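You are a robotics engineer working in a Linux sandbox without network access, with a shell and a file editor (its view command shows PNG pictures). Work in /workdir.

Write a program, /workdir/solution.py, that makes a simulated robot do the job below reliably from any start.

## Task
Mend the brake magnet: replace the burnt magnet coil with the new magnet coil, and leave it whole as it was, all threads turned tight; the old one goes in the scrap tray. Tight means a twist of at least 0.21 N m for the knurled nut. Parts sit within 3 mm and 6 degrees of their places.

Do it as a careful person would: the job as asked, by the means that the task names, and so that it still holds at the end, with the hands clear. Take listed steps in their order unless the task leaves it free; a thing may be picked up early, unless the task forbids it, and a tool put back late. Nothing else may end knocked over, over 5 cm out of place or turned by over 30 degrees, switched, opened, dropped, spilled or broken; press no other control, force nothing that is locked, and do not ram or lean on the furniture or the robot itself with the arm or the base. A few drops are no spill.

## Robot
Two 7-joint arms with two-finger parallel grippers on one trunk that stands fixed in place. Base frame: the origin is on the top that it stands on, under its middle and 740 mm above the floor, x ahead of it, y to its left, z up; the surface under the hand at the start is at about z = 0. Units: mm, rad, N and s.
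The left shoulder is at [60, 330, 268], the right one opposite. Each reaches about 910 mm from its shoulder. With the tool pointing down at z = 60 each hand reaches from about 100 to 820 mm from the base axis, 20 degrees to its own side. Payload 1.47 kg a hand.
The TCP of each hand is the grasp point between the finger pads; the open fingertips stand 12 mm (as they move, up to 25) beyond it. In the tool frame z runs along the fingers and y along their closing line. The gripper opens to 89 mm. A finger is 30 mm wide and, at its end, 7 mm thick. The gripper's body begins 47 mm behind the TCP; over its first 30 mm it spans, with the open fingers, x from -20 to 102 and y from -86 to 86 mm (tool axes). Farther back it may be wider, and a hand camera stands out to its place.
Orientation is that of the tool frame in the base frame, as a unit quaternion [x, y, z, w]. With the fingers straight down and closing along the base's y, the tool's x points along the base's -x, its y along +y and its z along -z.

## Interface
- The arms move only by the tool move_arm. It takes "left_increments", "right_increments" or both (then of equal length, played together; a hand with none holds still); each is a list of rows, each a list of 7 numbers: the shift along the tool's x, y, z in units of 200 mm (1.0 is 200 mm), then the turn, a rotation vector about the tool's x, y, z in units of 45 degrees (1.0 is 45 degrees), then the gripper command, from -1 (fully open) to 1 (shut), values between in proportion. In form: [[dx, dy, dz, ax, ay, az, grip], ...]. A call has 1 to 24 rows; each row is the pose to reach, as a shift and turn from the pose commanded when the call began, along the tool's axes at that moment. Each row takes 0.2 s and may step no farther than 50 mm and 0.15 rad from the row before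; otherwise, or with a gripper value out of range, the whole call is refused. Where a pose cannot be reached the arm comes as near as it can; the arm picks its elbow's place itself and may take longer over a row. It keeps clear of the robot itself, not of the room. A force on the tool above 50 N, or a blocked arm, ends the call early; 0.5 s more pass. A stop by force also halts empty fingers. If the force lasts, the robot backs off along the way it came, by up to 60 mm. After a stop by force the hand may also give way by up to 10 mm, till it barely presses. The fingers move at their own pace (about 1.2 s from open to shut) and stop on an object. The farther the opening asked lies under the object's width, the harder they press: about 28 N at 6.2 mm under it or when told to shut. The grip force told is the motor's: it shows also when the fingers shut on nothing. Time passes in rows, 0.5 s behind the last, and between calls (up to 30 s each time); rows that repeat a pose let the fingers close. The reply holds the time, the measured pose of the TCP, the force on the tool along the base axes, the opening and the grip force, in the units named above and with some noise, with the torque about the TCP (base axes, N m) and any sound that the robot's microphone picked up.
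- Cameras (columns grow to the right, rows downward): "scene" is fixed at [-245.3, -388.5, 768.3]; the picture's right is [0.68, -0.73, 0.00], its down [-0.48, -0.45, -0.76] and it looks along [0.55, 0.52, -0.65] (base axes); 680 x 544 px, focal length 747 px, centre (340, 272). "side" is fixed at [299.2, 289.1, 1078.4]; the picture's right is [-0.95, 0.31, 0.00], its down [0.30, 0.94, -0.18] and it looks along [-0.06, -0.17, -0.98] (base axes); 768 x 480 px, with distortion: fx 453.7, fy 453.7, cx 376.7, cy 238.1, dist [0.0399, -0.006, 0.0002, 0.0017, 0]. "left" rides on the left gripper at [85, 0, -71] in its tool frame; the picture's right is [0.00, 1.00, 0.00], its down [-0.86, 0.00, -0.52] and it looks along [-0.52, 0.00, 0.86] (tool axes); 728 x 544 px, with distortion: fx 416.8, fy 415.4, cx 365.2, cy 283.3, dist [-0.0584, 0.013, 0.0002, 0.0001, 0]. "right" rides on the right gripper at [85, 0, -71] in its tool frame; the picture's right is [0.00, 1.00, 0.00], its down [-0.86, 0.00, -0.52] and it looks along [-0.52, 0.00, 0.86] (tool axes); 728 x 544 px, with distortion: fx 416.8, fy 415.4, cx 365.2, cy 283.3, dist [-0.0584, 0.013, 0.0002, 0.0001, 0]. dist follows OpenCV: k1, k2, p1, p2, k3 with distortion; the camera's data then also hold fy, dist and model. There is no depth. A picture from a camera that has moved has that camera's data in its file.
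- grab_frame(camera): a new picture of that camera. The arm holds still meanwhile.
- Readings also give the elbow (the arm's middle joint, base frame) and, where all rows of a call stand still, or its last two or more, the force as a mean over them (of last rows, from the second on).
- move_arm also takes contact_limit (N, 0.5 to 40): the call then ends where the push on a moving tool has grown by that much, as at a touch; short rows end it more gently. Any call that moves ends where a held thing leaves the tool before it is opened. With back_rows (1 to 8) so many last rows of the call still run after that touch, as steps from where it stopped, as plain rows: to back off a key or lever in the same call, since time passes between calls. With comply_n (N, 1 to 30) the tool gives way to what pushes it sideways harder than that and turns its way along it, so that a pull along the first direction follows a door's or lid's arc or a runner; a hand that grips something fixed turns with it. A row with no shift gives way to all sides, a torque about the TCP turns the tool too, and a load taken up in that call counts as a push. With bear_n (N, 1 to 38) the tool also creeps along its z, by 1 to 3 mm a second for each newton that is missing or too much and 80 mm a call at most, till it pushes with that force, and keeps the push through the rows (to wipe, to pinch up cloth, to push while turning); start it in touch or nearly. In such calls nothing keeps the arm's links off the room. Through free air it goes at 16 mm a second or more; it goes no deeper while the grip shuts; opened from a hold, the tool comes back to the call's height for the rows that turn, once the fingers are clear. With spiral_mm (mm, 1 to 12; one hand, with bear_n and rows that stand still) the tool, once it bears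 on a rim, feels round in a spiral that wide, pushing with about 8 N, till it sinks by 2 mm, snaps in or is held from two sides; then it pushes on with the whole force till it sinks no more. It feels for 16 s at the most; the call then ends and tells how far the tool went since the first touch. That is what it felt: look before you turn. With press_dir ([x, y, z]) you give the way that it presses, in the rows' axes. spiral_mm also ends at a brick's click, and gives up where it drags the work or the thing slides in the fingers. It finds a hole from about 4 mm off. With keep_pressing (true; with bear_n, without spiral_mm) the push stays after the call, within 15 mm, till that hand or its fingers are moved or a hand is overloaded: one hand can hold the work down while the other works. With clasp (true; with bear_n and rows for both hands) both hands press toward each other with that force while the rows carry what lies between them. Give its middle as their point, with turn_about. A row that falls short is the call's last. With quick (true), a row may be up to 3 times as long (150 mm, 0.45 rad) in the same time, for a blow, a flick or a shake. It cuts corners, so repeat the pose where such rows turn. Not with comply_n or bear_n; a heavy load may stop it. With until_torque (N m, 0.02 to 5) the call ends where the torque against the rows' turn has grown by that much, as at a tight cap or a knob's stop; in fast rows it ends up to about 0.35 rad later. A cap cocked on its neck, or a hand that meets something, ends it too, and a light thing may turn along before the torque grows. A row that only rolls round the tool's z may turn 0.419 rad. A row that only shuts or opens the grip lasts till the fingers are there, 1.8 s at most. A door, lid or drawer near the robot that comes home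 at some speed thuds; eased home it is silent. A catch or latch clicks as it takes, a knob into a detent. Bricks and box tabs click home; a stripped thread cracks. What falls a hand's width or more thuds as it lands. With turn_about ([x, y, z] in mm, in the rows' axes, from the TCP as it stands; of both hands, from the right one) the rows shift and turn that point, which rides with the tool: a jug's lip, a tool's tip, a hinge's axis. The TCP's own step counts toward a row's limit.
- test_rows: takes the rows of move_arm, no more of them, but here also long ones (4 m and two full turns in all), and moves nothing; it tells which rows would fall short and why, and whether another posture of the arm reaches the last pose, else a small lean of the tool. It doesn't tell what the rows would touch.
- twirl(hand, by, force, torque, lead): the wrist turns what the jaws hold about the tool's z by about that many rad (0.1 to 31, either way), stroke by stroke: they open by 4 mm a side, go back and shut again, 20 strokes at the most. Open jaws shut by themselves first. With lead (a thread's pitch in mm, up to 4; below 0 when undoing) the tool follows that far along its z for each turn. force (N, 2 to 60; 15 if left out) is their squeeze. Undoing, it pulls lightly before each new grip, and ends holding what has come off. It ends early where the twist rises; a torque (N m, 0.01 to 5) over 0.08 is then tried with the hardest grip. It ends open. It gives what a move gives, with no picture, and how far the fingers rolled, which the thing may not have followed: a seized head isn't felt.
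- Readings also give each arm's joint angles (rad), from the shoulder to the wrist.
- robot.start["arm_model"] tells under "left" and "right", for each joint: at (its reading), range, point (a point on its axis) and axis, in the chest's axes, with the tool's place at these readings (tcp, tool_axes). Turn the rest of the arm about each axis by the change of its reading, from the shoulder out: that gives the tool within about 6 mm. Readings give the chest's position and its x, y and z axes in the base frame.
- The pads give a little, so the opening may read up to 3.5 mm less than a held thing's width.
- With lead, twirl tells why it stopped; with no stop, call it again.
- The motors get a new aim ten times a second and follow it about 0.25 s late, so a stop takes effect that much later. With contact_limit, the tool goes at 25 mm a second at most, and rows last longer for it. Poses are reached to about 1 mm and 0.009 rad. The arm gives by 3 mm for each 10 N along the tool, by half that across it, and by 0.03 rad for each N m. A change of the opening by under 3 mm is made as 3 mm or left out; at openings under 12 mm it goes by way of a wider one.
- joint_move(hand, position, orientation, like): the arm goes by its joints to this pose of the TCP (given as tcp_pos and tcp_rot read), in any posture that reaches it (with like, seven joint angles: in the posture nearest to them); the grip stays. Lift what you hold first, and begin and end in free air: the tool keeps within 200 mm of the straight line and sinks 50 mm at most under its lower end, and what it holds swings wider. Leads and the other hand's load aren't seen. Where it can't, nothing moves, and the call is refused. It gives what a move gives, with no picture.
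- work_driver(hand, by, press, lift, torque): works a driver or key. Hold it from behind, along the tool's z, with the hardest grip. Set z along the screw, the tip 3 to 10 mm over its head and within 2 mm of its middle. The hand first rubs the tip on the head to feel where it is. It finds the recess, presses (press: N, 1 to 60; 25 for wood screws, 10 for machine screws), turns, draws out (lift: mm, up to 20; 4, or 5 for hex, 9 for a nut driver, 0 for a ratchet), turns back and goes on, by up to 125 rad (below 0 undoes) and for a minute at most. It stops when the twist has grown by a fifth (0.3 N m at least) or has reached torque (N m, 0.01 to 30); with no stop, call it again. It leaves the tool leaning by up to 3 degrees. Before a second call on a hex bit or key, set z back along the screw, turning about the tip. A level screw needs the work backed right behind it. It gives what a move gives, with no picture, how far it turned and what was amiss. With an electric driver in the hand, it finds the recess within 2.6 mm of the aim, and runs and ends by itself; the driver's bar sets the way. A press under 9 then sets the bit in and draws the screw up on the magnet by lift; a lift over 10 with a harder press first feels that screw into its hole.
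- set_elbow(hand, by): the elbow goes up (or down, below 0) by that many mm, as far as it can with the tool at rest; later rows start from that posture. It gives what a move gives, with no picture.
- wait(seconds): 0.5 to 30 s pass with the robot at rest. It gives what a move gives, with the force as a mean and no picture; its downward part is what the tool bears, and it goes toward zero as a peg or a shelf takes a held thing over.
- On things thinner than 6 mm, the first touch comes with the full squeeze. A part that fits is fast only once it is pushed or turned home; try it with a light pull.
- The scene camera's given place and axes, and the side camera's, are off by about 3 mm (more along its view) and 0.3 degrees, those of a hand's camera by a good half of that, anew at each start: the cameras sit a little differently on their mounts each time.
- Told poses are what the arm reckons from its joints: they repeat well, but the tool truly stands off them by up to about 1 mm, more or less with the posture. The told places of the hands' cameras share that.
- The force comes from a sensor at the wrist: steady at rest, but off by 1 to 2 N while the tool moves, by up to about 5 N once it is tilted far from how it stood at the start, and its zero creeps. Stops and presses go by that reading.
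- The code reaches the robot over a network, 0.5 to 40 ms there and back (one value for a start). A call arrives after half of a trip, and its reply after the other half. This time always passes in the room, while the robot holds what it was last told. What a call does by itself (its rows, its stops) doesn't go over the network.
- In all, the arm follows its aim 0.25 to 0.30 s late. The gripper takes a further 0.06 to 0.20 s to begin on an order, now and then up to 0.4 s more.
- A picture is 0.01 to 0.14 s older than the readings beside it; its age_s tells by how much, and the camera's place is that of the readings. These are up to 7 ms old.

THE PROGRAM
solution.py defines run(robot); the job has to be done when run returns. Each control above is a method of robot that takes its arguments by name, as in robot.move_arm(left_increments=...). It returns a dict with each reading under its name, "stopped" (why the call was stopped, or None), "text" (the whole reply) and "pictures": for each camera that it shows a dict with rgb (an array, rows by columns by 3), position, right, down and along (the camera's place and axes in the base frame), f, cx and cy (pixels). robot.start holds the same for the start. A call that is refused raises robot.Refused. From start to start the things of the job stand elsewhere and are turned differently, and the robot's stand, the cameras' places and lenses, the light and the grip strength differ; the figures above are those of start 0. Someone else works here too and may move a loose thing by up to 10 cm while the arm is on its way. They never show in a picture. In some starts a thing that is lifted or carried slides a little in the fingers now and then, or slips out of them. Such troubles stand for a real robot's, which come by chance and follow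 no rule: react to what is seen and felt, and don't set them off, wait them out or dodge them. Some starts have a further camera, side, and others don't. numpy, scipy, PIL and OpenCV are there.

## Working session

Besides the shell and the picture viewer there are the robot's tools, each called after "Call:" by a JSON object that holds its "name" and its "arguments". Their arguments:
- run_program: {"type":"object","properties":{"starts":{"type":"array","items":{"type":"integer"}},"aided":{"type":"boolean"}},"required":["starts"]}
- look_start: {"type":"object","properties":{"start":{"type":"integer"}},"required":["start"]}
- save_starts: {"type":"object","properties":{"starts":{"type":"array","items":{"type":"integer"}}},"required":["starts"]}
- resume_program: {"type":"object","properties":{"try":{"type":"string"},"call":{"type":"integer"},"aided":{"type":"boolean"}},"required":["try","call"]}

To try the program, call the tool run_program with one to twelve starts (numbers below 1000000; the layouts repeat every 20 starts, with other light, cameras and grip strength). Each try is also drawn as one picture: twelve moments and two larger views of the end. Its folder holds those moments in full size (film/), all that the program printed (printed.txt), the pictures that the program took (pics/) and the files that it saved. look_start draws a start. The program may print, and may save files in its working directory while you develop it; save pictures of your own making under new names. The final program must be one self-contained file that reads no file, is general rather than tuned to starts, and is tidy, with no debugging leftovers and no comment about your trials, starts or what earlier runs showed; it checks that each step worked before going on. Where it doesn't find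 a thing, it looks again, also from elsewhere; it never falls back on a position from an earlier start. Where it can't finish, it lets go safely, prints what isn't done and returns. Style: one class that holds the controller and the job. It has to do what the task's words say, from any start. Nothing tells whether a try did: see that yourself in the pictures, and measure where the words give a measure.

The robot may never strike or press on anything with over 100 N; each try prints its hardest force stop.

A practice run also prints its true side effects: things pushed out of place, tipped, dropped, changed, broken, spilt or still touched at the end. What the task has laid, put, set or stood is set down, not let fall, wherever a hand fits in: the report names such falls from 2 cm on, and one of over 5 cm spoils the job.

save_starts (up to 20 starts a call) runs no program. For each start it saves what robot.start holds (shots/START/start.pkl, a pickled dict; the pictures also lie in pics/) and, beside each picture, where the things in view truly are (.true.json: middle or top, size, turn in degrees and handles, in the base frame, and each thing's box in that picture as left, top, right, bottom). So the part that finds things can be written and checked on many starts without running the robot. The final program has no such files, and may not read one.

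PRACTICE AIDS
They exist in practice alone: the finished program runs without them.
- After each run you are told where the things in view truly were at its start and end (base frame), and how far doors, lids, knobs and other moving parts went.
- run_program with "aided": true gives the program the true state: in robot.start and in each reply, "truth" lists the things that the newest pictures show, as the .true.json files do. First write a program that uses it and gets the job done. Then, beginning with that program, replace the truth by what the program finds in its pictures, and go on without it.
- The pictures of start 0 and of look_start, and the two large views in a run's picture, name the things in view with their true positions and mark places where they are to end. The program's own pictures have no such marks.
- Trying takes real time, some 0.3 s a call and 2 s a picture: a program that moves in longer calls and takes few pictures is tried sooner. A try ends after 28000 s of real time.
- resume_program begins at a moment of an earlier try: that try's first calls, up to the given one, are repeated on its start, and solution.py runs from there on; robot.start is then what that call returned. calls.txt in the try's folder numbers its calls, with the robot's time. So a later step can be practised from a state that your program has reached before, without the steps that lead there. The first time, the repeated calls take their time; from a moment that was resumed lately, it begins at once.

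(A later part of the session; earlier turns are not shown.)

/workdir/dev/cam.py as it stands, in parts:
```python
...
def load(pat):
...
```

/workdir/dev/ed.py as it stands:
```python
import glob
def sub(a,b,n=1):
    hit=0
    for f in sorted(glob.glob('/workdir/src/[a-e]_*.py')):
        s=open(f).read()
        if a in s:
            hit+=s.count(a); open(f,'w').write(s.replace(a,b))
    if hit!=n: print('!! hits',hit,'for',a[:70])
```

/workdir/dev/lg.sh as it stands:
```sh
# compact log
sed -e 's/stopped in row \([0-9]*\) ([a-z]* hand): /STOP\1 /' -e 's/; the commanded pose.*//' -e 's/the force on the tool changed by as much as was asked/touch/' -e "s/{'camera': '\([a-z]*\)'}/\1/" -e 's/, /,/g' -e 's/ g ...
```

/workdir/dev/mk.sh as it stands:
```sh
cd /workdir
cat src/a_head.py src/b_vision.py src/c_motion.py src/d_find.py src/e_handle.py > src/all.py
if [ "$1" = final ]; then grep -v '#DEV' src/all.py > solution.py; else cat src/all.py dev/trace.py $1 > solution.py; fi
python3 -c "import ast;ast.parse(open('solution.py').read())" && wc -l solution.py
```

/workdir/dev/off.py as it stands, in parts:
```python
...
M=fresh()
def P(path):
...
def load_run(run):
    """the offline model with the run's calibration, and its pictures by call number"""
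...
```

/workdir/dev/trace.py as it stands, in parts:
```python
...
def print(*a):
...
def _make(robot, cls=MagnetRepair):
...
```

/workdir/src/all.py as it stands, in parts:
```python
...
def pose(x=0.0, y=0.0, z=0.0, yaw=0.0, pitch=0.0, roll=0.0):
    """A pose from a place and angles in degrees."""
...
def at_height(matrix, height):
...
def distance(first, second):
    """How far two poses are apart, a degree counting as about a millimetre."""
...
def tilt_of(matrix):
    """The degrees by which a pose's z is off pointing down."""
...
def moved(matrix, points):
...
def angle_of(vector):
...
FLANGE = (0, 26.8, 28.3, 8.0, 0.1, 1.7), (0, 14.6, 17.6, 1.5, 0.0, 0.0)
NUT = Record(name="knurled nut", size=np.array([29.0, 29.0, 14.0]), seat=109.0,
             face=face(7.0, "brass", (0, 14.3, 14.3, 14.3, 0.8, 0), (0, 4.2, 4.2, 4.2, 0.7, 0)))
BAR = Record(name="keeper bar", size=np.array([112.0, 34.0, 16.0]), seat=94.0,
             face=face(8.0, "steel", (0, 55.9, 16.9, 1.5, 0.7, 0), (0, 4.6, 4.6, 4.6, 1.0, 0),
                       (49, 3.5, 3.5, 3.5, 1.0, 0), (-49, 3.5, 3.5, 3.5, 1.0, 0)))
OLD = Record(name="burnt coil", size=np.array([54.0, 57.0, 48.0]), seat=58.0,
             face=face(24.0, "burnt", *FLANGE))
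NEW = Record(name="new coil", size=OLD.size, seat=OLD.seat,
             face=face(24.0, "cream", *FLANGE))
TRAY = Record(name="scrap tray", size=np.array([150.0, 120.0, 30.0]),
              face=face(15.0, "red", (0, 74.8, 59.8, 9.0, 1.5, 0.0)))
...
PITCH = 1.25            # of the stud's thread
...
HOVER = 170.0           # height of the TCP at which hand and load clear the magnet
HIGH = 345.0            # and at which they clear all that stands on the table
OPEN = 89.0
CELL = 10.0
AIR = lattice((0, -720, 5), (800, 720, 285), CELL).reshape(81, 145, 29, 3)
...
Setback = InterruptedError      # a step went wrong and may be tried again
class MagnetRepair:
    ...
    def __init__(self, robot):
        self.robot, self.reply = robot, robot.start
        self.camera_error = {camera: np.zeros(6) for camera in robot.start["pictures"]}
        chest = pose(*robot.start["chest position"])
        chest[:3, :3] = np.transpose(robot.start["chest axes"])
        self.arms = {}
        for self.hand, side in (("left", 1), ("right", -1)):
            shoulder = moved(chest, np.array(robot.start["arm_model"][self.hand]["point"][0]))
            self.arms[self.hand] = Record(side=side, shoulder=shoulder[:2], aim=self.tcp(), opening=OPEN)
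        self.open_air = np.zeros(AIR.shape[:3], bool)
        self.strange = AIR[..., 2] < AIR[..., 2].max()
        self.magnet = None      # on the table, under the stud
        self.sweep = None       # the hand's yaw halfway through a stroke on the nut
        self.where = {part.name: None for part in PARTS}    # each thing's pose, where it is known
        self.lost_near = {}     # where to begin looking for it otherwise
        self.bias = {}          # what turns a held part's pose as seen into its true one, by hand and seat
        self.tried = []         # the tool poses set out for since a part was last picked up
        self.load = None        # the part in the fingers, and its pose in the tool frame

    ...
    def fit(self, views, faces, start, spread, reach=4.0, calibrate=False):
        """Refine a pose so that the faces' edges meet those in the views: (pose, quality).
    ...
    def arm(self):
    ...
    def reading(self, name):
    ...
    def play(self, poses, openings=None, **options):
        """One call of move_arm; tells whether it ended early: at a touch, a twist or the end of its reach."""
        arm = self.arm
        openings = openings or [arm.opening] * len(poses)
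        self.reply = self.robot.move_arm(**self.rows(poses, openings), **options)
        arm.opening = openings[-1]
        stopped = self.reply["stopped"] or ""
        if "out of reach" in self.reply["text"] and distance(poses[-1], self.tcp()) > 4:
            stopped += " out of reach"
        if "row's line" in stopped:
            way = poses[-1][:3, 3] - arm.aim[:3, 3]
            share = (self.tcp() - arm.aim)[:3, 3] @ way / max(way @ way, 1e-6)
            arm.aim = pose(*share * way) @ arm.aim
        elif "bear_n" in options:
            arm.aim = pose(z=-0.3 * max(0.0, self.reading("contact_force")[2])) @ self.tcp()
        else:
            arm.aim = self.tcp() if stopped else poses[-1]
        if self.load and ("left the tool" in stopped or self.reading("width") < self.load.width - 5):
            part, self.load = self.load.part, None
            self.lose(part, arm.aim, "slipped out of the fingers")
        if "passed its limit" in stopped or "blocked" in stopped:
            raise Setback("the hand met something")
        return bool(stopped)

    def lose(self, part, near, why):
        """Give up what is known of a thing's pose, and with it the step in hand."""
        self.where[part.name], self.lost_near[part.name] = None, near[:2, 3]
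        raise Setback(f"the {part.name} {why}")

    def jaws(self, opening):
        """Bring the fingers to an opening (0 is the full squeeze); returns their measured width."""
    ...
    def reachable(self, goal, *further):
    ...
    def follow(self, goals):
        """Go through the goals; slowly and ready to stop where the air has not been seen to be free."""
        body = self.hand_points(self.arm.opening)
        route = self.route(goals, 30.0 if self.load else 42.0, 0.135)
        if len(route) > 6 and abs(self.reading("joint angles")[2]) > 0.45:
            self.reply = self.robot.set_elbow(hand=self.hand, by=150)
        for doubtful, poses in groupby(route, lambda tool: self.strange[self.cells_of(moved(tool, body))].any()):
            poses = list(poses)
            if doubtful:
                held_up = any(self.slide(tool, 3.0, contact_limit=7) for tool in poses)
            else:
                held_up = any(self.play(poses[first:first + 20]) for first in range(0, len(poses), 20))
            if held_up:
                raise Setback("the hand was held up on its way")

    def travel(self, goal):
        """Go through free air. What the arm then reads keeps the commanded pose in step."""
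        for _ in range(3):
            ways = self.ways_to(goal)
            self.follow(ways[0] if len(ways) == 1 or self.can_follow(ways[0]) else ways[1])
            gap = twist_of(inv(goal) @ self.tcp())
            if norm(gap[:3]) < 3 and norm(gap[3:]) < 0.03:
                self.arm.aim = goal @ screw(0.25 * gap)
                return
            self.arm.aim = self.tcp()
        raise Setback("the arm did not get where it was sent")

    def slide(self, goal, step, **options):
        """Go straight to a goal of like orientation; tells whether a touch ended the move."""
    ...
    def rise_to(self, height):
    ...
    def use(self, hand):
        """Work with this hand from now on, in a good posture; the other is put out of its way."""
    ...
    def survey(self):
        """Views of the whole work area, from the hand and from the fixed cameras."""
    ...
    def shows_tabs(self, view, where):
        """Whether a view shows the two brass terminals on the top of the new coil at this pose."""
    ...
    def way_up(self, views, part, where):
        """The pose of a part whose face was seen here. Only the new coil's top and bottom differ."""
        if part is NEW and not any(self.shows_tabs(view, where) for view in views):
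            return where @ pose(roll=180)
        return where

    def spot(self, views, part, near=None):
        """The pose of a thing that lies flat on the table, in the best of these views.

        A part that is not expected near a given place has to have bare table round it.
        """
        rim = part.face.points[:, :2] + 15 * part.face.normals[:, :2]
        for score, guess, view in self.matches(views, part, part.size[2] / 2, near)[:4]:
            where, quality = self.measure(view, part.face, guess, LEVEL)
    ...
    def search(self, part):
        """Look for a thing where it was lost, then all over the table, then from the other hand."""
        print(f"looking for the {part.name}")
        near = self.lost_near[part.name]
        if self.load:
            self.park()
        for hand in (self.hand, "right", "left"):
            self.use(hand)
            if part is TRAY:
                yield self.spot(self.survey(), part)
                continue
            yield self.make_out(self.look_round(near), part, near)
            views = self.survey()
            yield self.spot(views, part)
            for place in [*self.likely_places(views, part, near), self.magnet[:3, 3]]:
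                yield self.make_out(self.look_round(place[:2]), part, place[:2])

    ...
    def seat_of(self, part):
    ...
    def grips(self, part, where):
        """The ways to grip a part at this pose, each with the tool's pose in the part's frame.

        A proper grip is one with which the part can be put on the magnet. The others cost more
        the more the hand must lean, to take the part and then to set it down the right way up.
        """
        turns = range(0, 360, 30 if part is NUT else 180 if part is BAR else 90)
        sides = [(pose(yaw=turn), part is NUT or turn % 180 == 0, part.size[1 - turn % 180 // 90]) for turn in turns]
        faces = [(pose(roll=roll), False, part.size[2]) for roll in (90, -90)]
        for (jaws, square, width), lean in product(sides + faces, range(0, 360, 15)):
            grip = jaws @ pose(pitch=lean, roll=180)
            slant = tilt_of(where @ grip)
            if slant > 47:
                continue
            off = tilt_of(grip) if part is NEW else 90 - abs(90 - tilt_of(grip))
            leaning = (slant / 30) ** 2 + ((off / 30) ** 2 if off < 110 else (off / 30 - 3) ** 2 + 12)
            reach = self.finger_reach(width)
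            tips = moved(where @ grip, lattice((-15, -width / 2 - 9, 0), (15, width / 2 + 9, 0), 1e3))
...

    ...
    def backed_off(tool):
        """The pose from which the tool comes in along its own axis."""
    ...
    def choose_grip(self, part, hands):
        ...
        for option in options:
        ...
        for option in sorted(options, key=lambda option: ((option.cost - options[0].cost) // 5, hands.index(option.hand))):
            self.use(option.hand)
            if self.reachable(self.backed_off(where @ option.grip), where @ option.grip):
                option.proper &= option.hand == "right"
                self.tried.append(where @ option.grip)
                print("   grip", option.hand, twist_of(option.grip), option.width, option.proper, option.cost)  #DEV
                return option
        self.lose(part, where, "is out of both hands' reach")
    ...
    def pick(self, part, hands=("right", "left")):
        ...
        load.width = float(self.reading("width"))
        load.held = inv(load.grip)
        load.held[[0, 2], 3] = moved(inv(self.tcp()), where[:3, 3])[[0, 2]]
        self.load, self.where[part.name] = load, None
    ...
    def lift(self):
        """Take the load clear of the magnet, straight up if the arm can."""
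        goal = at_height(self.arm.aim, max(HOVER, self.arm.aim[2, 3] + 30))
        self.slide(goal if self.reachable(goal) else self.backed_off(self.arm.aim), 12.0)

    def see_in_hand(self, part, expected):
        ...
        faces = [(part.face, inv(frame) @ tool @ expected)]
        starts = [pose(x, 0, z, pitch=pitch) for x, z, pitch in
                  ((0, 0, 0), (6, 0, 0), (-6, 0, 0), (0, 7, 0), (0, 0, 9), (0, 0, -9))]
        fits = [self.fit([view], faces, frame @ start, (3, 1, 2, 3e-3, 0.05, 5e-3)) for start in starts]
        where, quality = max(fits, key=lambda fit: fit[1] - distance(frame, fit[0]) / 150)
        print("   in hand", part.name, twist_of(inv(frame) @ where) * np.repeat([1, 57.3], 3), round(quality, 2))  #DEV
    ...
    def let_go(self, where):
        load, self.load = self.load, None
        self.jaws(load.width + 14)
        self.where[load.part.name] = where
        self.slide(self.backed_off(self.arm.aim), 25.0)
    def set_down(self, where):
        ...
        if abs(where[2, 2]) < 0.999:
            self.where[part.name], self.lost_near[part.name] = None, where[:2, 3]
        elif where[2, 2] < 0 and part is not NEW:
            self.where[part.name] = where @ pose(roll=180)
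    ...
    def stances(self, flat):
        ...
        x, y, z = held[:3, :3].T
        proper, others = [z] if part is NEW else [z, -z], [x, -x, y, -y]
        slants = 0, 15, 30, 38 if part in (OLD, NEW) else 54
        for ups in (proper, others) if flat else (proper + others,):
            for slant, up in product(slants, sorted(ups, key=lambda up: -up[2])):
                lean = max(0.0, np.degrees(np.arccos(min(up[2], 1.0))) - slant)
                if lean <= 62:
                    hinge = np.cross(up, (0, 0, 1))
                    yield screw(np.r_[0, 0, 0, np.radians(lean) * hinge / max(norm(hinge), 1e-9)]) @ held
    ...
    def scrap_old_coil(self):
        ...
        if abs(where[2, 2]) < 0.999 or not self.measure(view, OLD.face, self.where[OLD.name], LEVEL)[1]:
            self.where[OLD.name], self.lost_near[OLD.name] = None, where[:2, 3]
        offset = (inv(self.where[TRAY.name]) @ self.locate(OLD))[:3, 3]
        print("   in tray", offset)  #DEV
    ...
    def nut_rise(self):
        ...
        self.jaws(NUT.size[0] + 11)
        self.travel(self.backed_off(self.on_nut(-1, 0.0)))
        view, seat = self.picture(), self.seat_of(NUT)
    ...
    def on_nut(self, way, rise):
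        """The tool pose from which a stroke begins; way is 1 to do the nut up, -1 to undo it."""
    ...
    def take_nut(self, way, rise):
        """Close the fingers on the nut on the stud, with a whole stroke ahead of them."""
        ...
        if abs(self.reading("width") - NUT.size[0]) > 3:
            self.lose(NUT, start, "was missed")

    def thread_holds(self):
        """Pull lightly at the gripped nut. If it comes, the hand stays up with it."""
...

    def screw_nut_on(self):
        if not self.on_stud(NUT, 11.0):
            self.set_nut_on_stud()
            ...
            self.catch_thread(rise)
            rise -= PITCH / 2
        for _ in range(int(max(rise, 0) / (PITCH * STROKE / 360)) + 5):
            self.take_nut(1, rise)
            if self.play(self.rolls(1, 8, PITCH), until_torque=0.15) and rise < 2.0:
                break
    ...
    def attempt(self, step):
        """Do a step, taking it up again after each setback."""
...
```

```bash
cd /workdir && cat > dev/t_nut.py <<'EOF'
exec(open('/workdir/dev/off.py').read())
CAM=pose(85,0,-71); CAM[:3,:3]=Rotation.from_matrix(np.array([[0,1,0],[-0.857,0,-0.515],[-0.515,0,0.857]]).T).as_matrix()
def tool_of(line):
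    m=re.search(r'p=\[(.*?)\] yaw=([-\d.]+)',line); return pose(*np.array(m[1].split(','),float),float(m[2]),roll=180)
def see(view,tool,expected,spread,starts):
    frame = tool @ pose(*expected[:3, 3])
    faces = [(NUT.face, inv(frame) @ tool @ expected)]
    fits = [M.fit([view], faces, frame @ pose(x,0,z,pitch=p), spread) for x,z,p in starts]
    where, quality = max(fits, key=lambda fit: fit[1] - distance(frame, fit[0]) / 150)
    return inv(tool) @ where @ faces[0][1], quality
ST=((0, 0, 0), (6, 0, 0), (-6, 0, 0), (0, 7, 0), (0, 0, 9), (0, 0, -9))
res={}
for run in sorted(r.split('/')[-1] for r in glob.glob('/workdir/runs/02[5-7]*')):
    pp=load_run(run); L=open(f'/workdir/runs/{run}/trace.txt').read().split('\n')
    items=[]
    for i,l in enumerate(L):
        if ' pic ' in l and 'see_in_hand' in l and any('in hand knurled' in x for x in L[i+1:i+3]):
            n=int(l.split()[0][1:]); prev=next(x for x in L[i::-1] if ' p=[' in x)
            tr=re.search(r'TRUE held \[(.*?)\]',L[i+1])
            items.append((P(pp[n][0]),tool_of(prev),'learn' in l,None if tr is None else np.array(tr[1].split(),float)))
    for name,spread in (('old',(3,1,2,3e-3,0.05,5e-3)),('tight',(0.1,1,3,3e-3,2e-3,5e-3)),('pitch',(3,1,3,3e-3,2e-3,5e-3))):
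        bias=None
        for v,tool,learn,tr in items:
            tool=v.told@inv(CAM)
            if learn:
                held=pose(*moved(inv(tool),(M.magnet@pose(z=109))[:3,3]),roll=180)
                bias=held@inv(see(v,tool,held,spread,ST)[0])
            elif bias is not None and tr is not None:
                s,q=see(v,tool,inv(bias)@pose(z=19.5,roll=180),spread,ST); h=bias@s
                res.setdefault(name,[]).append(np.r_[h[:3,3]-tr,np.degrees(h[0,2]),q,tr[2]])
for k,v in res.items():
    v=np.array(v); print(k,len(v),'mean',v.mean(0),'sd',v.std(0),'max',abs(v).max(0),'minq',v[:,4].min())
print(np.array(res['tight']))
EOF
python3 dev/t_nut.py
```

```text
old 38 mean [-1.03 -0.12  1.58  0.87  0.79 19.33] sd [0.9  0.46 0.75 1.58 0.05 0.54] max [ 3.13  1.4   3.21  4.05  0.9  20.5 ] minq 0.6822027862902628
tight 38 mean [-0.54 -0.17  1.05  0.01  0.62 19.33] sd [1.57 0.5  1.23 0.01 0.07 0.54] max [ 5.65  1.75  5.12  0.03  0.77 20.5 ] minq 0.5044659294001942
pitch 38 mean [-0.63 -0.15  1.17  0.01  0.7  19.33] sd [1.61 0.47 1.35 0.01 0.05 0.54] max [ 4.77  1.5   3.91  0.02  0.79 20.5 ] minq 0.5943066655534537
[[ 0.45 -0.08  0.51  0.02  0.61 19.3 ]
 [ 1.16 -0.56 -0.38  0.01  0.74 19.9 ]
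 [ 0.79 -0.42 -0.16  0.02  0.65 20.2 ]
 [-0.54  0.08  0.87  0.02  0.66 19.6 ]
 [ 0.86  0.37 -0.26  0.01  0.53 20.4 ]
 [-0.59  0.24  0.65  0.01  0.65 19.1 ]
 [-5.65 -0.36  5.12  0.02  0.68 18.9 ]
 [-0.5  -0.41  1.77  0.02  0.63 18.8 ]
 [-0.32 -1.75  0.4   0.02  0.61 18.9 ]
 [ 1.33 -0.97  0.2  -0.    0.52 19.2 ]
 [-0.9   0.23  1.28  0.02  0.6  18.9 ]
 [ 0.21  0.33 -0.01  0.01  0.63 20.3 ]
 [ 0.68 -1.02  0.4   0.01  0.53 19.  ]
 [-1.01 -0.14  1.06  0.01  0.59 19.2 ]
 [-1.42 -0.16  1.54  0.01  0.56 19.3 ]
 [-0.29 -0.23  0.54 -0.    0.6  19.6 ]
 [ 0.67 -1.2  -0.34  0.02  0.57 19.8 ]
 [-1.08 -0.4   0.87  0.    0.62 18.4 ]
 [-0.13 -0.06  0.72  0.02  0.61 18.8 ]
 [ 2.1  -0.06 -0.92  0.01  0.6  19.7 ]
 [-0.03 -0.05  1.16  0.02  0.58 19.1 ]
 [-0.51 -0.29  1.57  0.02  0.62 19.  ]
 [-0.08  0.82  1.22  0.02  0.56 19.59]
 [-5.35 -0.3   3.93  0.02  0.75 19.9 ]
 [-0.05 -0.26  0.76  0.02  0.68 19.9 ]
 [-1.61  0.03  1.67  0.    0.77 19.6 ]
 [ 0.47 -0.03 -0.04  0.02  0.69 18.8 ]
 [-0.04  0.37  0.74  0.02  0.69 18.5 ]
 [ 0.   -0.1   1.4   0.02  0.54 19.1 ]
 [ 0.13 -0.21  1.36  0.02  0.69 18.5 ]
 [-4.39 -0.2   4.88  0.03  0.71 19.09]
 [ 0.02 -0.24  0.75  0.    0.6  19.3 ]
 [-1.26  0.32  1.02  0.01  0.52 19.8 ]
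 [-0.49  0.26  0.77 -0.    0.59 19.  ]
 [-0.11 -0.8   0.97  0.02  0.53 18.6 ]
 [-0.97 -0.25  1.31  0.02  0.7  19.3 ]
 [-1.44  0.62  0.84  0.01  0.61 20.5 ]
 [-0.81  0.31  1.55  0.02  0.5  19.6 ]]
```

```bash
cd /workdir && rm -rf src_v2b && cp -r src src_v2b && cat > /tmp/e.py <<'EOF'
import sys; sys.path.insert(0,'/workdir/dev')
from ed import sub
# records
sub('''NUT = Record(name="knurled nut", size=np.array([29.0, 29.0, 14.0]), seat=109.0,
''','''# seat: height of a part's middle on the magnet; settles: slant from which it falls on to its
# flat side; sided: whether it has a right way up
NUT = Record(name="knurled nut", size=np.array([29.0, 29.0, 14.0]), seat=109.0, settles=54, sided=True,
''')
sub('''size=np.array([112.0, 34.0, 16.0]), seat=94.0,
''','''size=np.array([112.0, 34.0, 16.0]), seat=94.0, settles=54, sided=False,
''')
sub('''size=np.array([54.0, 57.0, 48.0]), seat=58.0,
''','''size=np.array([54.0, 57.0, 48.0]), seat=58.0, settles=38, sided=False,
''')
sub('''size=OLD.size, seat=OLD.seat,
''','''size=OLD.size, seat=OLD.seat, settles=OLD.settles, sided=True,
''')
sub('''OPEN = 89.0
''','''LEAN = 68.0, 32.0       # degrees that the hand can lean over the table, with its camera up and down
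OPEN = 89.0
''')
sub('''        self.lost_near = {}     # where to begin looking for it otherwise
''','''        self.lost_at = {}       # its last pose otherwise
''')
sub('''    def lose(self, part, near, why):
        """Give up what is known of a thing's pose, and with it the step in hand."""
        self.where[part.name], self.lost_near[part.name] = None, near[:2, 3]
        raise Setback(f"the {part.name} {why}")
''','''    def forget(self, part, last):
        self.where[part.name], self.lost_at[part.name] = None, last

    def lose(self, part, last, why):
        """Give up what is known of a thing's pose, and with it the step in hand."""
        self.forget(part, last)
        raise Setback(f"the {part.name} {why}")
''')
sub('''            part, self.load = self.load.part, None
            self.lose(part, arm.aim, "slipped out of the fingers")
''','''            load, self.load = self.load, None
            self.lose(load.part, arm.aim @ load.held, "slipped out of the fingers")
''')
sub('''near = self.lost_near[part.name]''','''near = self.lost_at[part.name][:2, 3]''')
sub('''            self.where[part.name], self.lost_near[part.name] = None, where[:2, 3]
        elif where[2, 2] < 0 and part is not NEW:''','''            self.forget(part, where)
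        elif where[2, 2] < 0 and not part.sided:''')
sub('''            self.where[OLD.name], self.lost_near[OLD.name] = None, where[:2, 3]
''','''            self.forget(OLD, where)
''')
sub('''self.lose(NUT, start, "was missed")''','''self.lose(NUT, self.seat_of(NUT), "was missed")''')
sub('''        """The pose of a part whose face was seen here. Only the new coil's top and bottom differ."""
        if part is NEW and not any(self.shows_tabs(view, where) for view in views):
            return where @ pose(roll=180)
        return where
''','''        """The pose of a part whose face was seen here.

        The new coil's top is told by its terminals. The nut's faces look alike, so its top is
        taken to point as it last did.
        """
        if part is NUT:
            last = self.lost_at[NUT.name] if self.where[NUT.name] is None else self.where[NUT.name]
            inverted = last[:3, 2] @ where[:3, 2] < 0
        else:
            inverted = part is NEW and not any(self.shows_tabs(view, where) for view in views)
        return where @ pose(roll=180 * inverted)
''')
# elbow
sub('''        if len(route) > 6 and abs(self.reading("joint angles")[2]) > 0.45:
            self.reply = self.robot.set_elbow(hand=self.hand, by=150)
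''','')
sub('''keeps the commanded pose in step."""
''','''keeps the commanded pose in step."""
        if distance(self.arm.aim, goal) > 70 and abs(self.reading("joint angles")[2]) > 0.45:
            self.reply = self.robot.set_elbow(hand=self.hand, by=150)
''')
# grips
sub('''            if slant > 47:
                continue
            off = tilt_of(grip) if part is NEW else 90 - abs(90 - tilt_of(grip))
            leaning = (slant / 30) ** 2 + ((off / 30) ** 2 if off < 110 else (off / 30 - 3) ** 2 + 12)
''','''            if slant > 77:
                continue
            upright = grip if part.sided or grip[2, 2] < 0 else pose(roll=180) @ grip
            off, camera_down = tilt_of(upright), int(upright[2, 0] < -0.1)
            leaning = (slant / 30) ** 2 + (off / 45) ** 2 + 2 * camera_down + 12 * (off > part.settles + LEAN[camera_down])
''')
sub('''            self.use(option.hand)
            if self.reachable(self.backed_off(where @ option.grip), where @ option.grip):
                option.proper &= option.hand == "right"
                self.tried.append(where @ option.grip)
''','''            self.use(option.hand)
            tool = where @ option.grip
            if self.reachable(self.backed_off(tool), tool, pose(z=20) @ tool):
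                option.proper &= option.hand == "right"
                self.tried.append(tool)
''')
sub('''        load.held = inv(load.grip)
''','''        load.held = inv(load.grip) @ pose(yaw=angle_of(load.grip[:, 1]) + 90 if part is NUT else 0)
''')
sub('''        """Take the load clear of the magnet, straight up if the arm can."""
        goal = at_height(self.arm.aim, max(HOVER, self.arm.aim[2, 3] + 30))
        self.slide(goal if self.reachable(goal) else self.backed_off(self.arm.aim), 12.0)
''','''        """Take the load clear of the magnet: straight up if the arm can, else up a little and back."""
        goal = at_height(self.arm.aim, max(HOVER, self.arm.aim[2, 3] + 30))
        if not self.reachable(goal):
            self.slide(pose(z=20) @ self.arm.aim, 12.0)
            goal = self.backed_off(self.arm.aim)
        self.slide(goal, 12.0)
''')
sub('''        starts = [pose(x, 0, z, pitch=pitch) for x, z, pitch in
                  ((0, 0, 0), (6, 0, 0), (-6, 0, 0), (0, 7, 0), (0, 0, 9), (0, 0, -9))]
        fits = [self.fit([view], faces, frame @ start, (3, 1, 2, 3e-3, 0.05, 5e-3)) for start in starts]
''','''        starts, spread = [pose(), pose(z=7)], (0.1, 1, 3, 3e-3, 2e-3, 5e-3)
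        if part is not NUT:     # which shows too little to tell more than a slide along the fingers
            starts += [pose(6), pose(-6), pose(pitch=9), pose(pitch=-9)]
            spread = 3, 1, 2, 3e-3, 0.05, 5e-3
        fits = [self.fit([view], faces, frame @ start, spread) for start in starts]
''')
sub('''        proper, others = [z] if part is NEW else [z, -z], [x, -x, y, -y]
        slants = 0, 15, 30, 38 if part in (OLD, NEW) else 54
        for ups in (proper, others) if flat else (proper + others,):
            for slant, up in product(slants, sorted(ups, key=lambda up: -up[2])):
                lean = max(0.0, np.degrees(np.arccos(min(up[2], 1.0))) - slant)
                if lean <= 62:
''','''        proper, others = [z] if part.sided else [z, -z], [x, -x, y, -y]
        for ups in (proper, others) if flat else (proper + others,):
            for slant, up in product((0, 15, 30, part.settles), sorted(ups, key=lambda up: -up[2])):
                lean = max(0.0, np.degrees(np.arccos(min(up[2], 1.0))) - slant)
                if lean <= LEAN[0]:
''')
sub('''self.travel(self.backed_off(self.on_nut(-1, 0.0)))''','''self.travel(self.backed_off(self.on_nut(1, 0.0)))''')
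sub('''            rise -= PITCH / 2
        for _ in''','''            rise -= PITCH / 2
        else:
            self.check_thread(rise)
        for _ in''')
sub('''    def screw_nut_on(self):
''','''    def check_thread(self, rise):
        """A nut that sits low and yet comes at a pull is upside down: the thread takes it one way only."""
        self.take_nut(1, rise)
        if not self.thread_holds():
            self.play([self.on_nut(1, rise)])
            self.jaws(NUT.size[0] + 11)
            self.where[NUT.name] = self.seat_of(NUT) @ pose(roll=180)
            raise Setback("the nut slid past the thread and has to be turned over")

    def screw_nut_on(self):
''')
EOF
python3 /tmp/e.py; grep -n "lost_near" src/[a-e]_*.py
cat > dev/x_flip.py <<'EOF'

def run(robot):
    m = _make(robot)
    m.hand = "right"
    m.arm.opening = 40.0
    m.magnet = pose(194.8, 48.98, 0, 90)
    m.camera_error["right"] = np.array([-2.2, -0.03, -0.39, -0.37/57.3, -0.21/57.3, -0.02/57.3])
    m.sweep = 60.3
    for part in (NUT, BAR, NEW):
        m.where[part.name] = m.seat_of(part)
    m.where[TRAY.name] = pose(200, -200, 15, 90)
    m.where[OLD.name] = pose(207, -182, 28, 90)
    m.camera_error.update(scene=np.zeros(6), side=np.zeros(6))
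    m.strange[:] = False
    m.survey()
    m.attempt(m.screw_nut_on)
    m.rise_to(300)
EOF
sh dev/mk.sh dev/x_flip.py
```

```text
1458 solution.py
```

Call:
{"name": "resume_program", "arguments": {"try": "027_start2", "call": 303, "aided": true}}

```text
start 2: the program crashed; ended at 922 s after 348 calls; force stops 0; side effects: none; picture: runs/030_start2/film.png
truly, at the start (base frame, mm): magnet coil middle [184.0, 199.0, 24.0], turned 171.0 degrees; keeper bar middle [195.0, 50.0, 94.0], turned -90.0 degrees; knurled nut middle [195.0, 50.0, 109.0], turned -90.0 degrees; burnt magnet coil middle [195.0, 50.0, 58.0], turned -90.0 degrees; scrap tray top [200.0, -200.0, 4.0], turned -90.0 degrees; leaflet middle [452.0, 187.0, 133.0], turned -89.0 degrees; scrap tray middle [200.0, -200.0, 15.0], turned -90.0 degrees; brake motor middle [549.0, -320.0, 82.0], turned -82.0 degrees
truly, at the end (base frame, mm): magnet coil middle [196.0, 50.0, 58.0], turned 90.0 degrees; keeper bar middle [195.0, 50.0, 94.0], turned -90.0 degrees; knurled nut middle [301.0, 4.0, 14.0], turned 0.0 degrees; burnt magnet coil middle [207.0, -182.0, 28.0], turned -90.0 degrees; scrap tray top [200.0, -200.0, 4.0], turned -90.0 degrees; leaflet middle [452.0, 187.0, 133.0], turned -89.0 degrees; scrap tray middle [200.0, -200.0, 15.0], turned -90.0 degrees
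ine 74, in <module>
  File "solution.py", line 1457, in run
    m.attempt(m.screw_nut_on)
    ~~~~~~~~~^^^^^^^^^^^^^^^^
  File "solution.py", line 1351, in attempt
    return step()
  File "solution.py", line 1307, in screw_nut_on
    self.set_nut_on_stud()
    ~~~~~~~~~~~~~~~~~~~~^^
  File "solution.py", line 1270, in set_nut_on_stud
    seat = self.bring_over_stud(NUT, [angle_of((inv(self.magnet) @ start)[:, 0])], 22.0)
  File "solution.py", line 1101, in bring_over_stud
    self.fetch(part)
    ~~~~~~~~~~^^^^^^
  File "solution.py", line 1093, in fetch
    self.pick(part)
    ~~~~~~~~~^^^^^^
  File "solution.py", line 957, in pick
    load = self.approach(part, hands)
  File "solution.py", line 939, in approach
    planned = self.locate(part)
  File "solution.py", line 810, in locate
    self.where[part.name] = next((where for where in self.search(part) if where is not None), None)
                            ~~~~^^^^^^^^^^^^^^^^^^^^^^^^^^^^^^^^^^^^^^^^^^^^^^^^^^^^^^^^^^^^^^^^^^^
  File "solution.py", line 810, in <genexpr>
    self.where[part.name] = next((where for where in self.search(part) if where is not None), None)
                                                     ~~~~~~~~~~~^^^^^^
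  File "solution.py", line 801, in search
    yield self.make_out(self.look_round(near), part, near)
                        ~~~~~~~~~~~~~~~^^^^^^
  File "solution.py", line 665, in look_round
    views = [self.look_from(place, spin, 230.0, 70.0) or self.look_from(place, spin, 300.0, 20.0)
             ~~~~~~~~~~~~~~^^^^^^^^^^^^^^^^^^^^^^^^^^
  File "solution.py", line 653, in look_from
    return self.picture()
           ~~~~~~~~~~~~^^
  File "solution.py", line 633, in picture
    self.map_room(view)
    ~~~~~~~~~~~~~^^^^^^
  File "solution.py", line 557, in map_room
    self.open_air[unknown] = self.sample(view, margin, AIR[unknown]) * scale > CELL / 2
                             ~~~~~~~~~~~^^^^^^^^^^^^^^^^^^^^^^^^^^^^
  File "solution.py", line 206, in sample
    pixels, inside = self.project(view, points)
                     ~~~~~~~~~~~~^^^^^^^^^^^^^^
  File "solution.py", line 193, in project
    local = moved(inv(self.camera_pose(view) if camera is None else camera), points)
                      ~~~~~~~~~~~~~~~~^^^^^^
  File "solution.py", line 189, in camera_pose
    return view.told @ screw(self.camera_error[view.camera])
                             ~~~~~~~~~~~~~~~~~^^^^^^^^^^^^^
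KeyError: 'left'
```

```bash
cd /workdir && sh dev/lg.sh runs/030_start2 200 | grep -v -E "travel<(survey|look_from)|picture<survey" | cut -c1-210 | awk '!/ test /||(t++<6)' | head -130
```

```text
  .1 488s r jaws<survey<_run_code<_run_module_as_main n1 p=[194.0,47.2,168.3] yaw=-28.8 t=0 F=[0.1,-0.1,0.1] Tz=-0.03 w=88.8 q3=1.0
  .31 518s r jaws<nut_rise<screw_nut_on n1 p=[269.7,-110.1,346.2] yaw=89.9 t=0 F=[0.1,0.1,0.2] Tz=-0.02 w=40.3 q3=-0.5
  .32 519s r travel<nut_rise<screw_nut_on n0 p=[269.8,-110.2,346.1] yaw=89.9 t=0 F=[0.2,-0.1,0.1] Tz=0.0 w=40.3 q3=-0.3 right hand out of reach,approached as far as the arm can: row 1
  .33 522s r travel<nut_rise<screw_nut_on n8 p=[194.9,49.7,170.3] yaw=149.4 t=0 F=[0.2,0.4,-0.1] Tz=-0.02 w=40.3 q3=-0.4
  .34 pic right picture<nut_rise<screw_nut_on
   rise -1.5134381151963225 0.7407575536247129
  .35 523s r jaws<straddle_nut<take_nut<check_thread n1 p=[194.7,49.3,170.4] yaw=149.5 t=0 F=[0.1,-0.1,0.0] Tz=-0.02 w=40.3 q3=-0.4
  .36 523s r travel<straddle_nut<take_nut<check_thread n1 p=[194.8,48.9,148.4] yaw=149.5 t=0 F=[0.2,-0.2,0.2] Tz=-0.02 w=40.3 q3=-0.4
  .37 525s r slide<lower<straddle_nut<take_nut n5 p=[194.8,48.9,128.1] yaw=149.5 t=0 F=[0.0,-0.3,0.2] Tz=-0.01 w=40.3 q3=-0.4
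  .38 526s r jaws<take_nut<check_thread<screw_nut_on n1 p=[194.8,49.1,129.3] yaw=149.5 t=0 F=[0.7,0.6,0.1] Tz=-0.01 w=29.3 q3=-0.4
  .39 527s r thread_holds<check_thread<screw_nut_on n3 p=[195.0,48.9,132.2] yaw=149.5 t=0 F=[0.4,0.2,-0.9] Tz=-0.01 w=29.3 q3=-0.4
   pull -0.9 3.6999999999999886
  .40 528s r check_thread<screw_nut_on n1 p=[194.8,49.1,129.3] yaw=149.4 t=0 F=[1.6,0.8,0.4] Tz=-0.01 w=29.3 q3=-0.4
  .41 529s r jaws<check_thread<screw_nut_on n1 p=[194.6,49.0,129.1] yaw=149.4 t=0 F=[0.0,-0.1,0.1] Tz=-0.01 w=40.1 q3=-0.4
trying again: the nut slid past the thread and has to be turned over
  .42 530s r jaws<stand_clear n1 p=[194.6,49.0,129.0] yaw=149.4 t=0 F=[0.0,-0.1,0.1] Tz=-0.01 w=54.0 q3=-0.4
  .43 532s r slide<rise_to<stand_clear n3 p=[195.0,49.0,169.3] yaw=149.4 t=0 F=[-0.1,-0.1,0.1] Tz=-0.02 w=54.0 q3=-0.4
   grip right [ 14.    -0.   -24.25  -0.    -0.52  -0.  ] 29.0 False 30.152309319109424
  .45 534s r jaws<approach<pick<fetch n1 p=[194.9,49.0,169.3] yaw=149.4 t=0 F=[-0.1,-0.2,0.2] Tz=-0.02 w=42.7 q3=-0.4
  .46 537s r travel<approach<pick<fetch n12 p=[194.6,84.1,169.7] yaw=89.7 t=30 F=[-0.6,-0.1,-0.4] Tz=0.03 w=42.7 q3=-0.3
  .47 540s r slide<pick<fetch<bring_over_stud n8 p=[194.0,62.9,132.4] yaw=89.8 t=30 F=[-0.5,-0.1,-0.6] Tz=0.02 w=42.7 q3=-0.3
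  .48 541s r jaws<pick<fetch<bring_over_stud n1 p=[194.4,62.7,132.6] yaw=89.9 t=30 F=[-0.5,-0.1,-0.4] Tz=0.03 w=28.3 q3=-0.3
  .50 542s r slide<lift<pick<fetch n4 p=[194.3,63.1,169.6] yaw=89.9 t=30 F=[-1.0,-0.2,-1.4] Tz=0.04 w=28.3 q3=-0.3
  .51 test can_follow<reachable<fits_at<park (row 5: the arm would meet the other arm; short by 14.0 mm and 0.227 rad; no clear posture reaches the last pose from he
  .52 test can_follow<reachable<fits_at<park (row 6: the arm would meet the other arm; short by 22.0 mm and 0.506 rad; no clear posture reaches the last pose from he
  .54 547s r travel<set_down<park<fetch n16 p=[299.2,-23.5,82.5] yaw=89.7 t=60 F=[2.2,1.1,1.7] Tz=0.28 w=28.3 q3=-1.9
  .55 547s r travel<set_down<park<fetch n1 p=[299.4,-23.6,82.2] yaw=89.8 t=60 F=[2.3,1.1,1.5] Tz=0.28 w=28.3 q3=-1.9
  .56 550s r slide<lower<set_down<park n9 p=[299.9,-23.4,42.3] yaw=90.2 t=60 F=[2.4,1.0,1.5] Tz=0.29 w=28.3 q3=-2.0
  .57 552s r slide<lower<set_down<park n13 p=[300.3,-23.4,27.5] yaw=90.3 t=60 F=[2.4,0.9,2.7] Tz=0.28 w=28.3 q3=-2.1 STOP9 touch
  .58 553s r jaws<let_go<set_down<park n1 p=[300.3,-23.4,27.4] yaw=90.3 t=60 F=[2.3,1.0,2.2] Tz=0.27 w=42.0 q3=-2.1
  .59 555s r slide<let_go<set_down<park n7 p=[300.2,-153.9,102.8] yaw=90.2 t=60 F=[2.5,0.9,2.1] Tz=0.3 w=42.0 q3=-1.7
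looking for the knurled nut
  .60 556s r travel<swing_to<use<search n1 p=[300.6,-153.7,102.7] yaw=90.3 t=60 F=[2.4,0.9,2.0] Tz=0.29 w=42.0 q3=-1.7
  .61 559s r slide<rise_to<swing_to<use n14 p=[299.7,-153.4,365.6] yaw=90.2 t=60 F=[2.4,1.0,2.2] Tz=0.28 w=42.0 q3=-0.8
  .62 562s r swing_to<use<search<locate n0 p=[328.6,-61.4,375.4] yaw=45.0 t=0 F=[0.2,-0.1,0.1] Tz=-0.01 w=42.0 q3=-0.0
  .63 564s r jaws<look_round<search<locate n1 p=[328.6,-61.4,375.3] yaw=45.0 t=0 F=[0.1,-0.2,0.1] Tz=-0.01 w=88.8 q3=-0.0
  .67 pic right picture<look_from<look_round<search
   TRUE {'name': 'knurled nut','centre': [301.0,4.0,14.0],'yaw': 0.0,'tilt': 90,'foot_top_z': [-3.0,32.0]}
  .70 pic right picture<look_from<look_round<search
   TRUE {'name': 'knurled nut','centre': [301.0,4.0,14.0],'yaw': 0.0,'tilt': 90,'foot_top_z': [-3.0,32.0]}
  .73 pic right picture<look_from<look_round<search
   TRUE {'name': 'knurled nut','centre': [301.0,4.0,14.0],'yaw': 0.0,'tilt': 90,'foot_top_z': [-3.0,32.0]}
  .76 pic right picture<look_from<look_round<search
   TRUE {'name': 'knurled nut','centre': [301.0,4.0,14.0],'yaw': 0.0,'tilt': 90,'foot_top_z': [-3.0,32.0]}
  .79 pic right picture<look_from<look_round<search
   TRUE {'name': 'knurled nut','centre': [301.0,4.0,14.0],'yaw': 0.0,'tilt': 90,'foot_top_z': [-3.0,32.0]}
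  .82 pic right picture<look_from<look_round<search
   TRUE {'name': 'knurled nut','centre': [301.0,4.0,14.0],'yaw': 0.0,'tilt': 90,'foot_top_z': [-3.0,32.0]}
   candidate [434.29  44.28   7.68] [-0.05 -0.04  1.  ] 0.12
       level [434.53  43.94   7.  ] 0.12
   candidate [438.83  76.18   3.99] [-0.31 -0.04  0.95] 0.0
       level [437.38  75.1    7.  ] 0.09
   candidate [301.04  -0.39   6.99] [0.   0.65 0.76] 0.0
   candidate [303.88  -2.92  30.82] [0.15 0.93 0.35] 0.0
   candidate [291.61   6.5   33.24] [-0.16 -0.96  0.24] 0.0
   candidate [304.04   5.61  29.84] [ 0.13 -0.9   0.41] 0.06
   candidate [301.2    3.37  29.2 ] [-0.1  -0.97  0.21] 0.09
   candidate [300.45  -4.62  14.18] [0.11 0.92 0.37] 0.09
   candidate [302.02   7.78  22.67] [ 0.22 -0.92  0.32] 0.0
   candidate [302.44   6.83  20.12] [-0.22 -0.89  0.39] 0.0
   candidate [297.32   9.56  18.72] [-0.17 -0.94  0.29] 0.0
   candidate [306.21  -1.91  38.16] [0.09 0.93 0.37] 0.0
   candidate [289.43   5.54  37.49] [-0.14 -0.96  0.24] 0.02
   candidate [305.92   5.72  39.61] [ 0.12 -0.95  0.28] 0.03
   candidate [301.45  -1.43  35.01] [-0.2  -0.95  0.26] 0.0
  .83 591s r jaws<survey<search<locate n1 p=[292.9,-69.8,229.9] yaw=264.1 t=0 F=[0.2,-0.1,-0.1] Tz=-0.02 w=88.8 q3=0.1
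  .114 623s r jaws<look_round<search<locate n1 p=[270.2,-109.6,345.3] yaw=89.8 t=0 F=[0.1,0.1,-0.2] Tz=-0.03 w=88.8 q3=-0.5
  .118 pic right picture<look_from<look_round<search
   TRUE {'name': 'knurled nut','centre': [301.0,4.0,14.0],'yaw': 0.0,'tilt': 90,'foot_top_z': [-3.0,32.0]}
  .122 pic right picture<look_from<look_round<search
   TRUE {'name': 'knurled nut','centre': [301.0,4.0,14.0],'yaw': 0.0,'tilt': 90,'foot_top_z': [-3.0,32.0]}
  .126 pic right picture<look_from<look_round<search
   TRUE {'name': 'knurled nut','centre': [301.0,4.0,14.0],'yaw': 0.0,'tilt': 90,'foot_top_z': [-3.0,32.0]}
  .130 pic right picture<look_from<look_round<search
   TRUE {'name': 'knurled nut','centre': [301.0,4.0,14.0],'yaw': 0.0,'tilt': 90,'foot_top_z': [-3.0,32.0]}
  .134 pic right picture<look_from<look_round<search
   TRUE {'name': 'knurled nut','centre': [301.0,4.0,14.0],'yaw': 0.0,'tilt': 90,'foot_top_z': [-3.0,32.0]}
  .137 pic right picture<look_from<look_round<search
   TRUE {'name': 'knurled nut','centre': [301.0,4.0,14.0],'yaw': 0.0,'tilt': 90,'foot_top_z': [-3.0,32.0]}
   candidate [435.49  44.2   11.15] [-0.55 -0.17  0.81] 0.1
   candidate [300.81   0.53  11.9 ] [0.11 0.72 0.68] 0.09
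   candidate [433.26  73.85  10.47] [ 0.03 -0.29  0.96] 0.09
       level [434.38  76.06   7.  ] 0.07
   candidate [305.01   4.62  27.53] [ 0.22 -0.92  0.32] 0.07
   candidate [302.82  -2.79  27.59] [0.15 0.92 0.36] 0.0
   candidate [290.65   6.7   33.86] [-0.17 -0.95  0.25] 0.0
   candidate [300.48   1.95  16.75] [ 0.01 -1.   -0.08] 0.0
   candidate [307.46   1.61  33.91] [ 0.24 -0.9   0.37] 0.1
   candidate [289.08   5.91  37.04] [-0.18 -0.95  0.24] 0.0
   candidate [305.82  -1.27  38.9 ] [0.09 0.93 0.35] 0.02
   candidate [300.48   1.95  16.75] [ 0.01 -1.   -0.08] 0.0
   candidate [300.39  -6.71  13.42] [0.08 0.96 0.26] 0.0
   candidate [290.59   6.68  33.95] [-0.17 -0.95  0.25] 0.0
   candidate [301.75   5.03  20.67] [ 0.16 -0.85  0.5 ] 0.08
   candidate [300.48   1.95  16.75] [ 0.01 -1.   -0.08] 0.0
  .138 659s r jaws<look_round<search<locate n1 p=[288.2,-63.2,230.6] yaw=265.1 t=0 F=[0.1,0.3,-0.2] Tz=-0.02 w=88.8 q3=0.0
  .141 pic right picture<look_from<look_round<search
   TRUE {'name': 'knurled nut','centre': [301.0,4.0,14.0],'yaw': 0.0,'tilt': 90,'foot_top_z': [-3.0,32.0]}
  .144 pic right picture<look_from<look_round<search
   TRUE {'name': 'knurled nut','centre': [301.0,4.0,14.0],'yaw': 0.0,'tilt': 90,'foot_top_z': [-3.0,32.0]}
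  .147 pic right picture<look_from<look_round<search
   TRUE {'name': 'knurled nut','centre': [301.0,4.0,14.0],'yaw': 0.0,'tilt': 90,'foot_top_z': [-3.0,32.0]}
  .150 pic right picture<look_from<look_round<search
   TRUE {'name': 'knurled nut','centre': [301.0,4.0,14.0],'yaw': 0.0,'tilt': 90,'foot_top_z': [-3.0,32.0]}
  .153 pic right picture<look_from<look_round<search
   TRUE {'name': 'knurled nut','centre': [301.0,4.0,14.0],'yaw': 0.0,'tilt': 90,'foot_top_z': [-3.0,32.0]}
  .156 pic right picture<look_from<look_round<search
   TRUE {'name': 'knurled nut','centre': [301.0,4.0,14.0],'yaw': 0.0,'tilt': 90,'foot_top_z': [-3.0,32.0]}
   candidate [432.44  43.47   7.63] [-0.02  0.    1.  ] 0.13
       level [432.81  43.53   7.  ] 0.13
   candidate [436.8   73.37   4.26] [-0.26  0.04  0.96] 0.07
       level [435.42  74.41   7.  ] 0.1
   candidate [302.13   3.65   3.85] [-0.11 -0.18  0.98] 0.04
       level [301.6    3.46   7.  ] 0.08
   candidate [304.42  -3.24  28.44] [0.13 0.93 0.35] 0.0
   candidate [291.14   6.4   34.48] [-0.15 -0.96  0.24] 0.0
   candidate [299.3   0.   22.7] [-0. -1.  0.] 0.0
   candidate [306.43   5.92  38.64] [ 0.11 -0.94  0.33] 0.0
   candidate [289.39   5.48  37.82] [-0.15 -0.96  0.23] 0.0
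   candidate [306.73  -2.26  36.2 ] [0.04 0.93 0.38] 0.0
   candidate [306.52   6.04  39.09] [ 0.11 -0.95  0.28] 0.03
   candidate [299.3  -0.   22.7] [-0. -1.  0.] 0.0
   candidate [300.73  -7.8   11.7 ] [-0.    0.97  0.23] 0.0
   candidate [299.3   0.   22.7] [-0. -1.  0.] 0.0
   candidate [292.78   7.22  30.91] [-0.15 -0.96  0.25] 0.03
   candidate [301.65   9.39  17.38] [ 0.16 -0.92  0.36] 0.0
  .157 682s r jaws<look_round<search<locate n1 p=[241.9,-27.6,229.6] yaw=203.3 t=0 F=[0.2,0.1,-0.3] Tz=-0.03 w=88.8 q3=-0.3
  .160 pic right picture<look_from<look_round<search
   TRUE {'name': 'knurled nut','centre': [301.0,4.0,14.0],'yaw': 0.0,'tilt': 90,'foot_top_z': [-3.0,32.0]}
  .163 pic right picture<look_from<look_round<search
```

View /workdir/runs/030_start2/film.png

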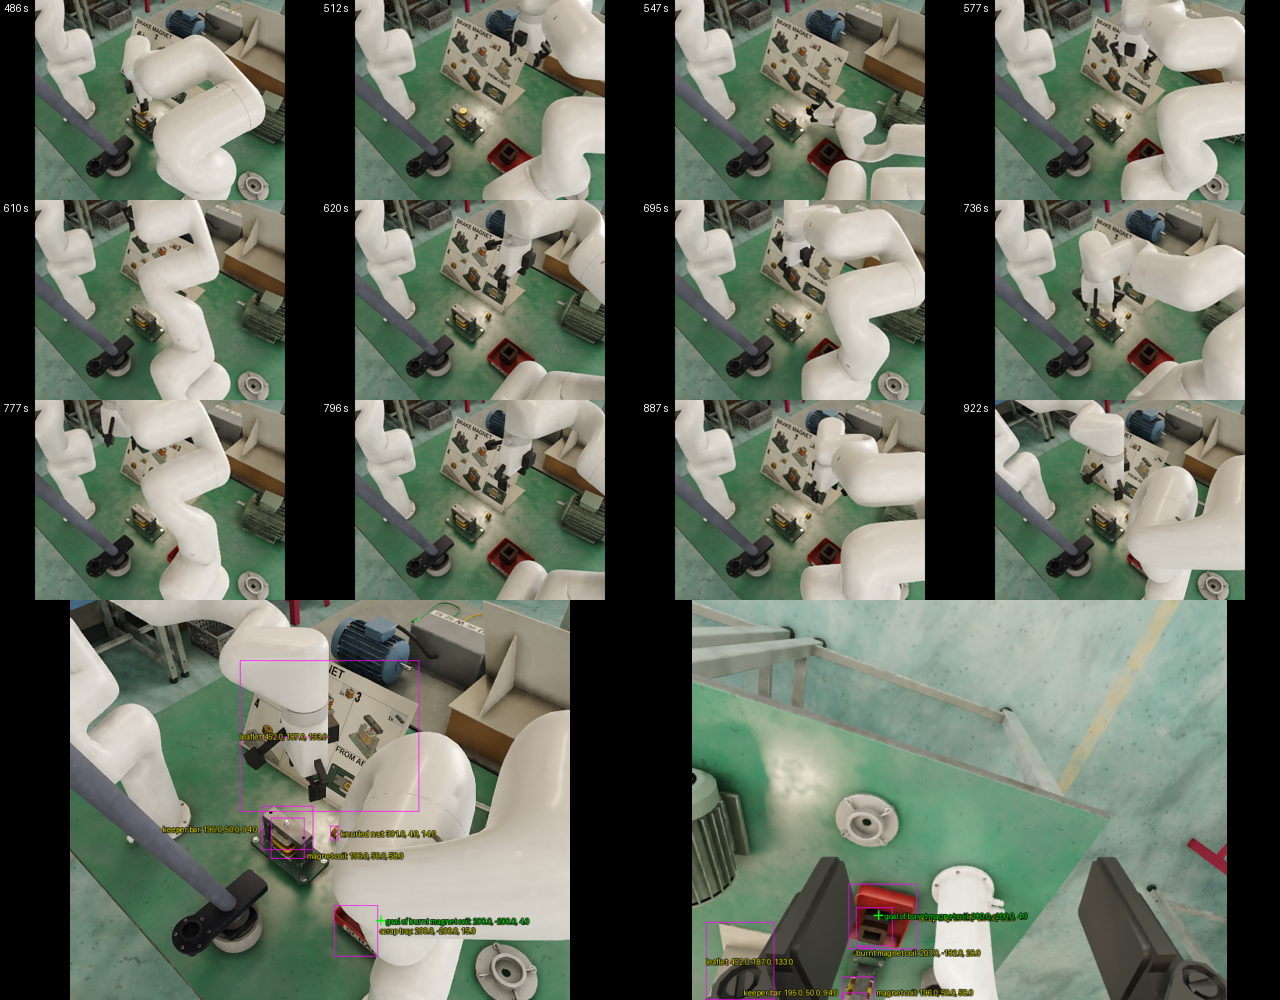

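```bash
cd /workdir && W=90 python3 dev/crop.py 030_start2 '(301,4,14)' 67 70 73 76 79 82
```

```text
(no output)
```

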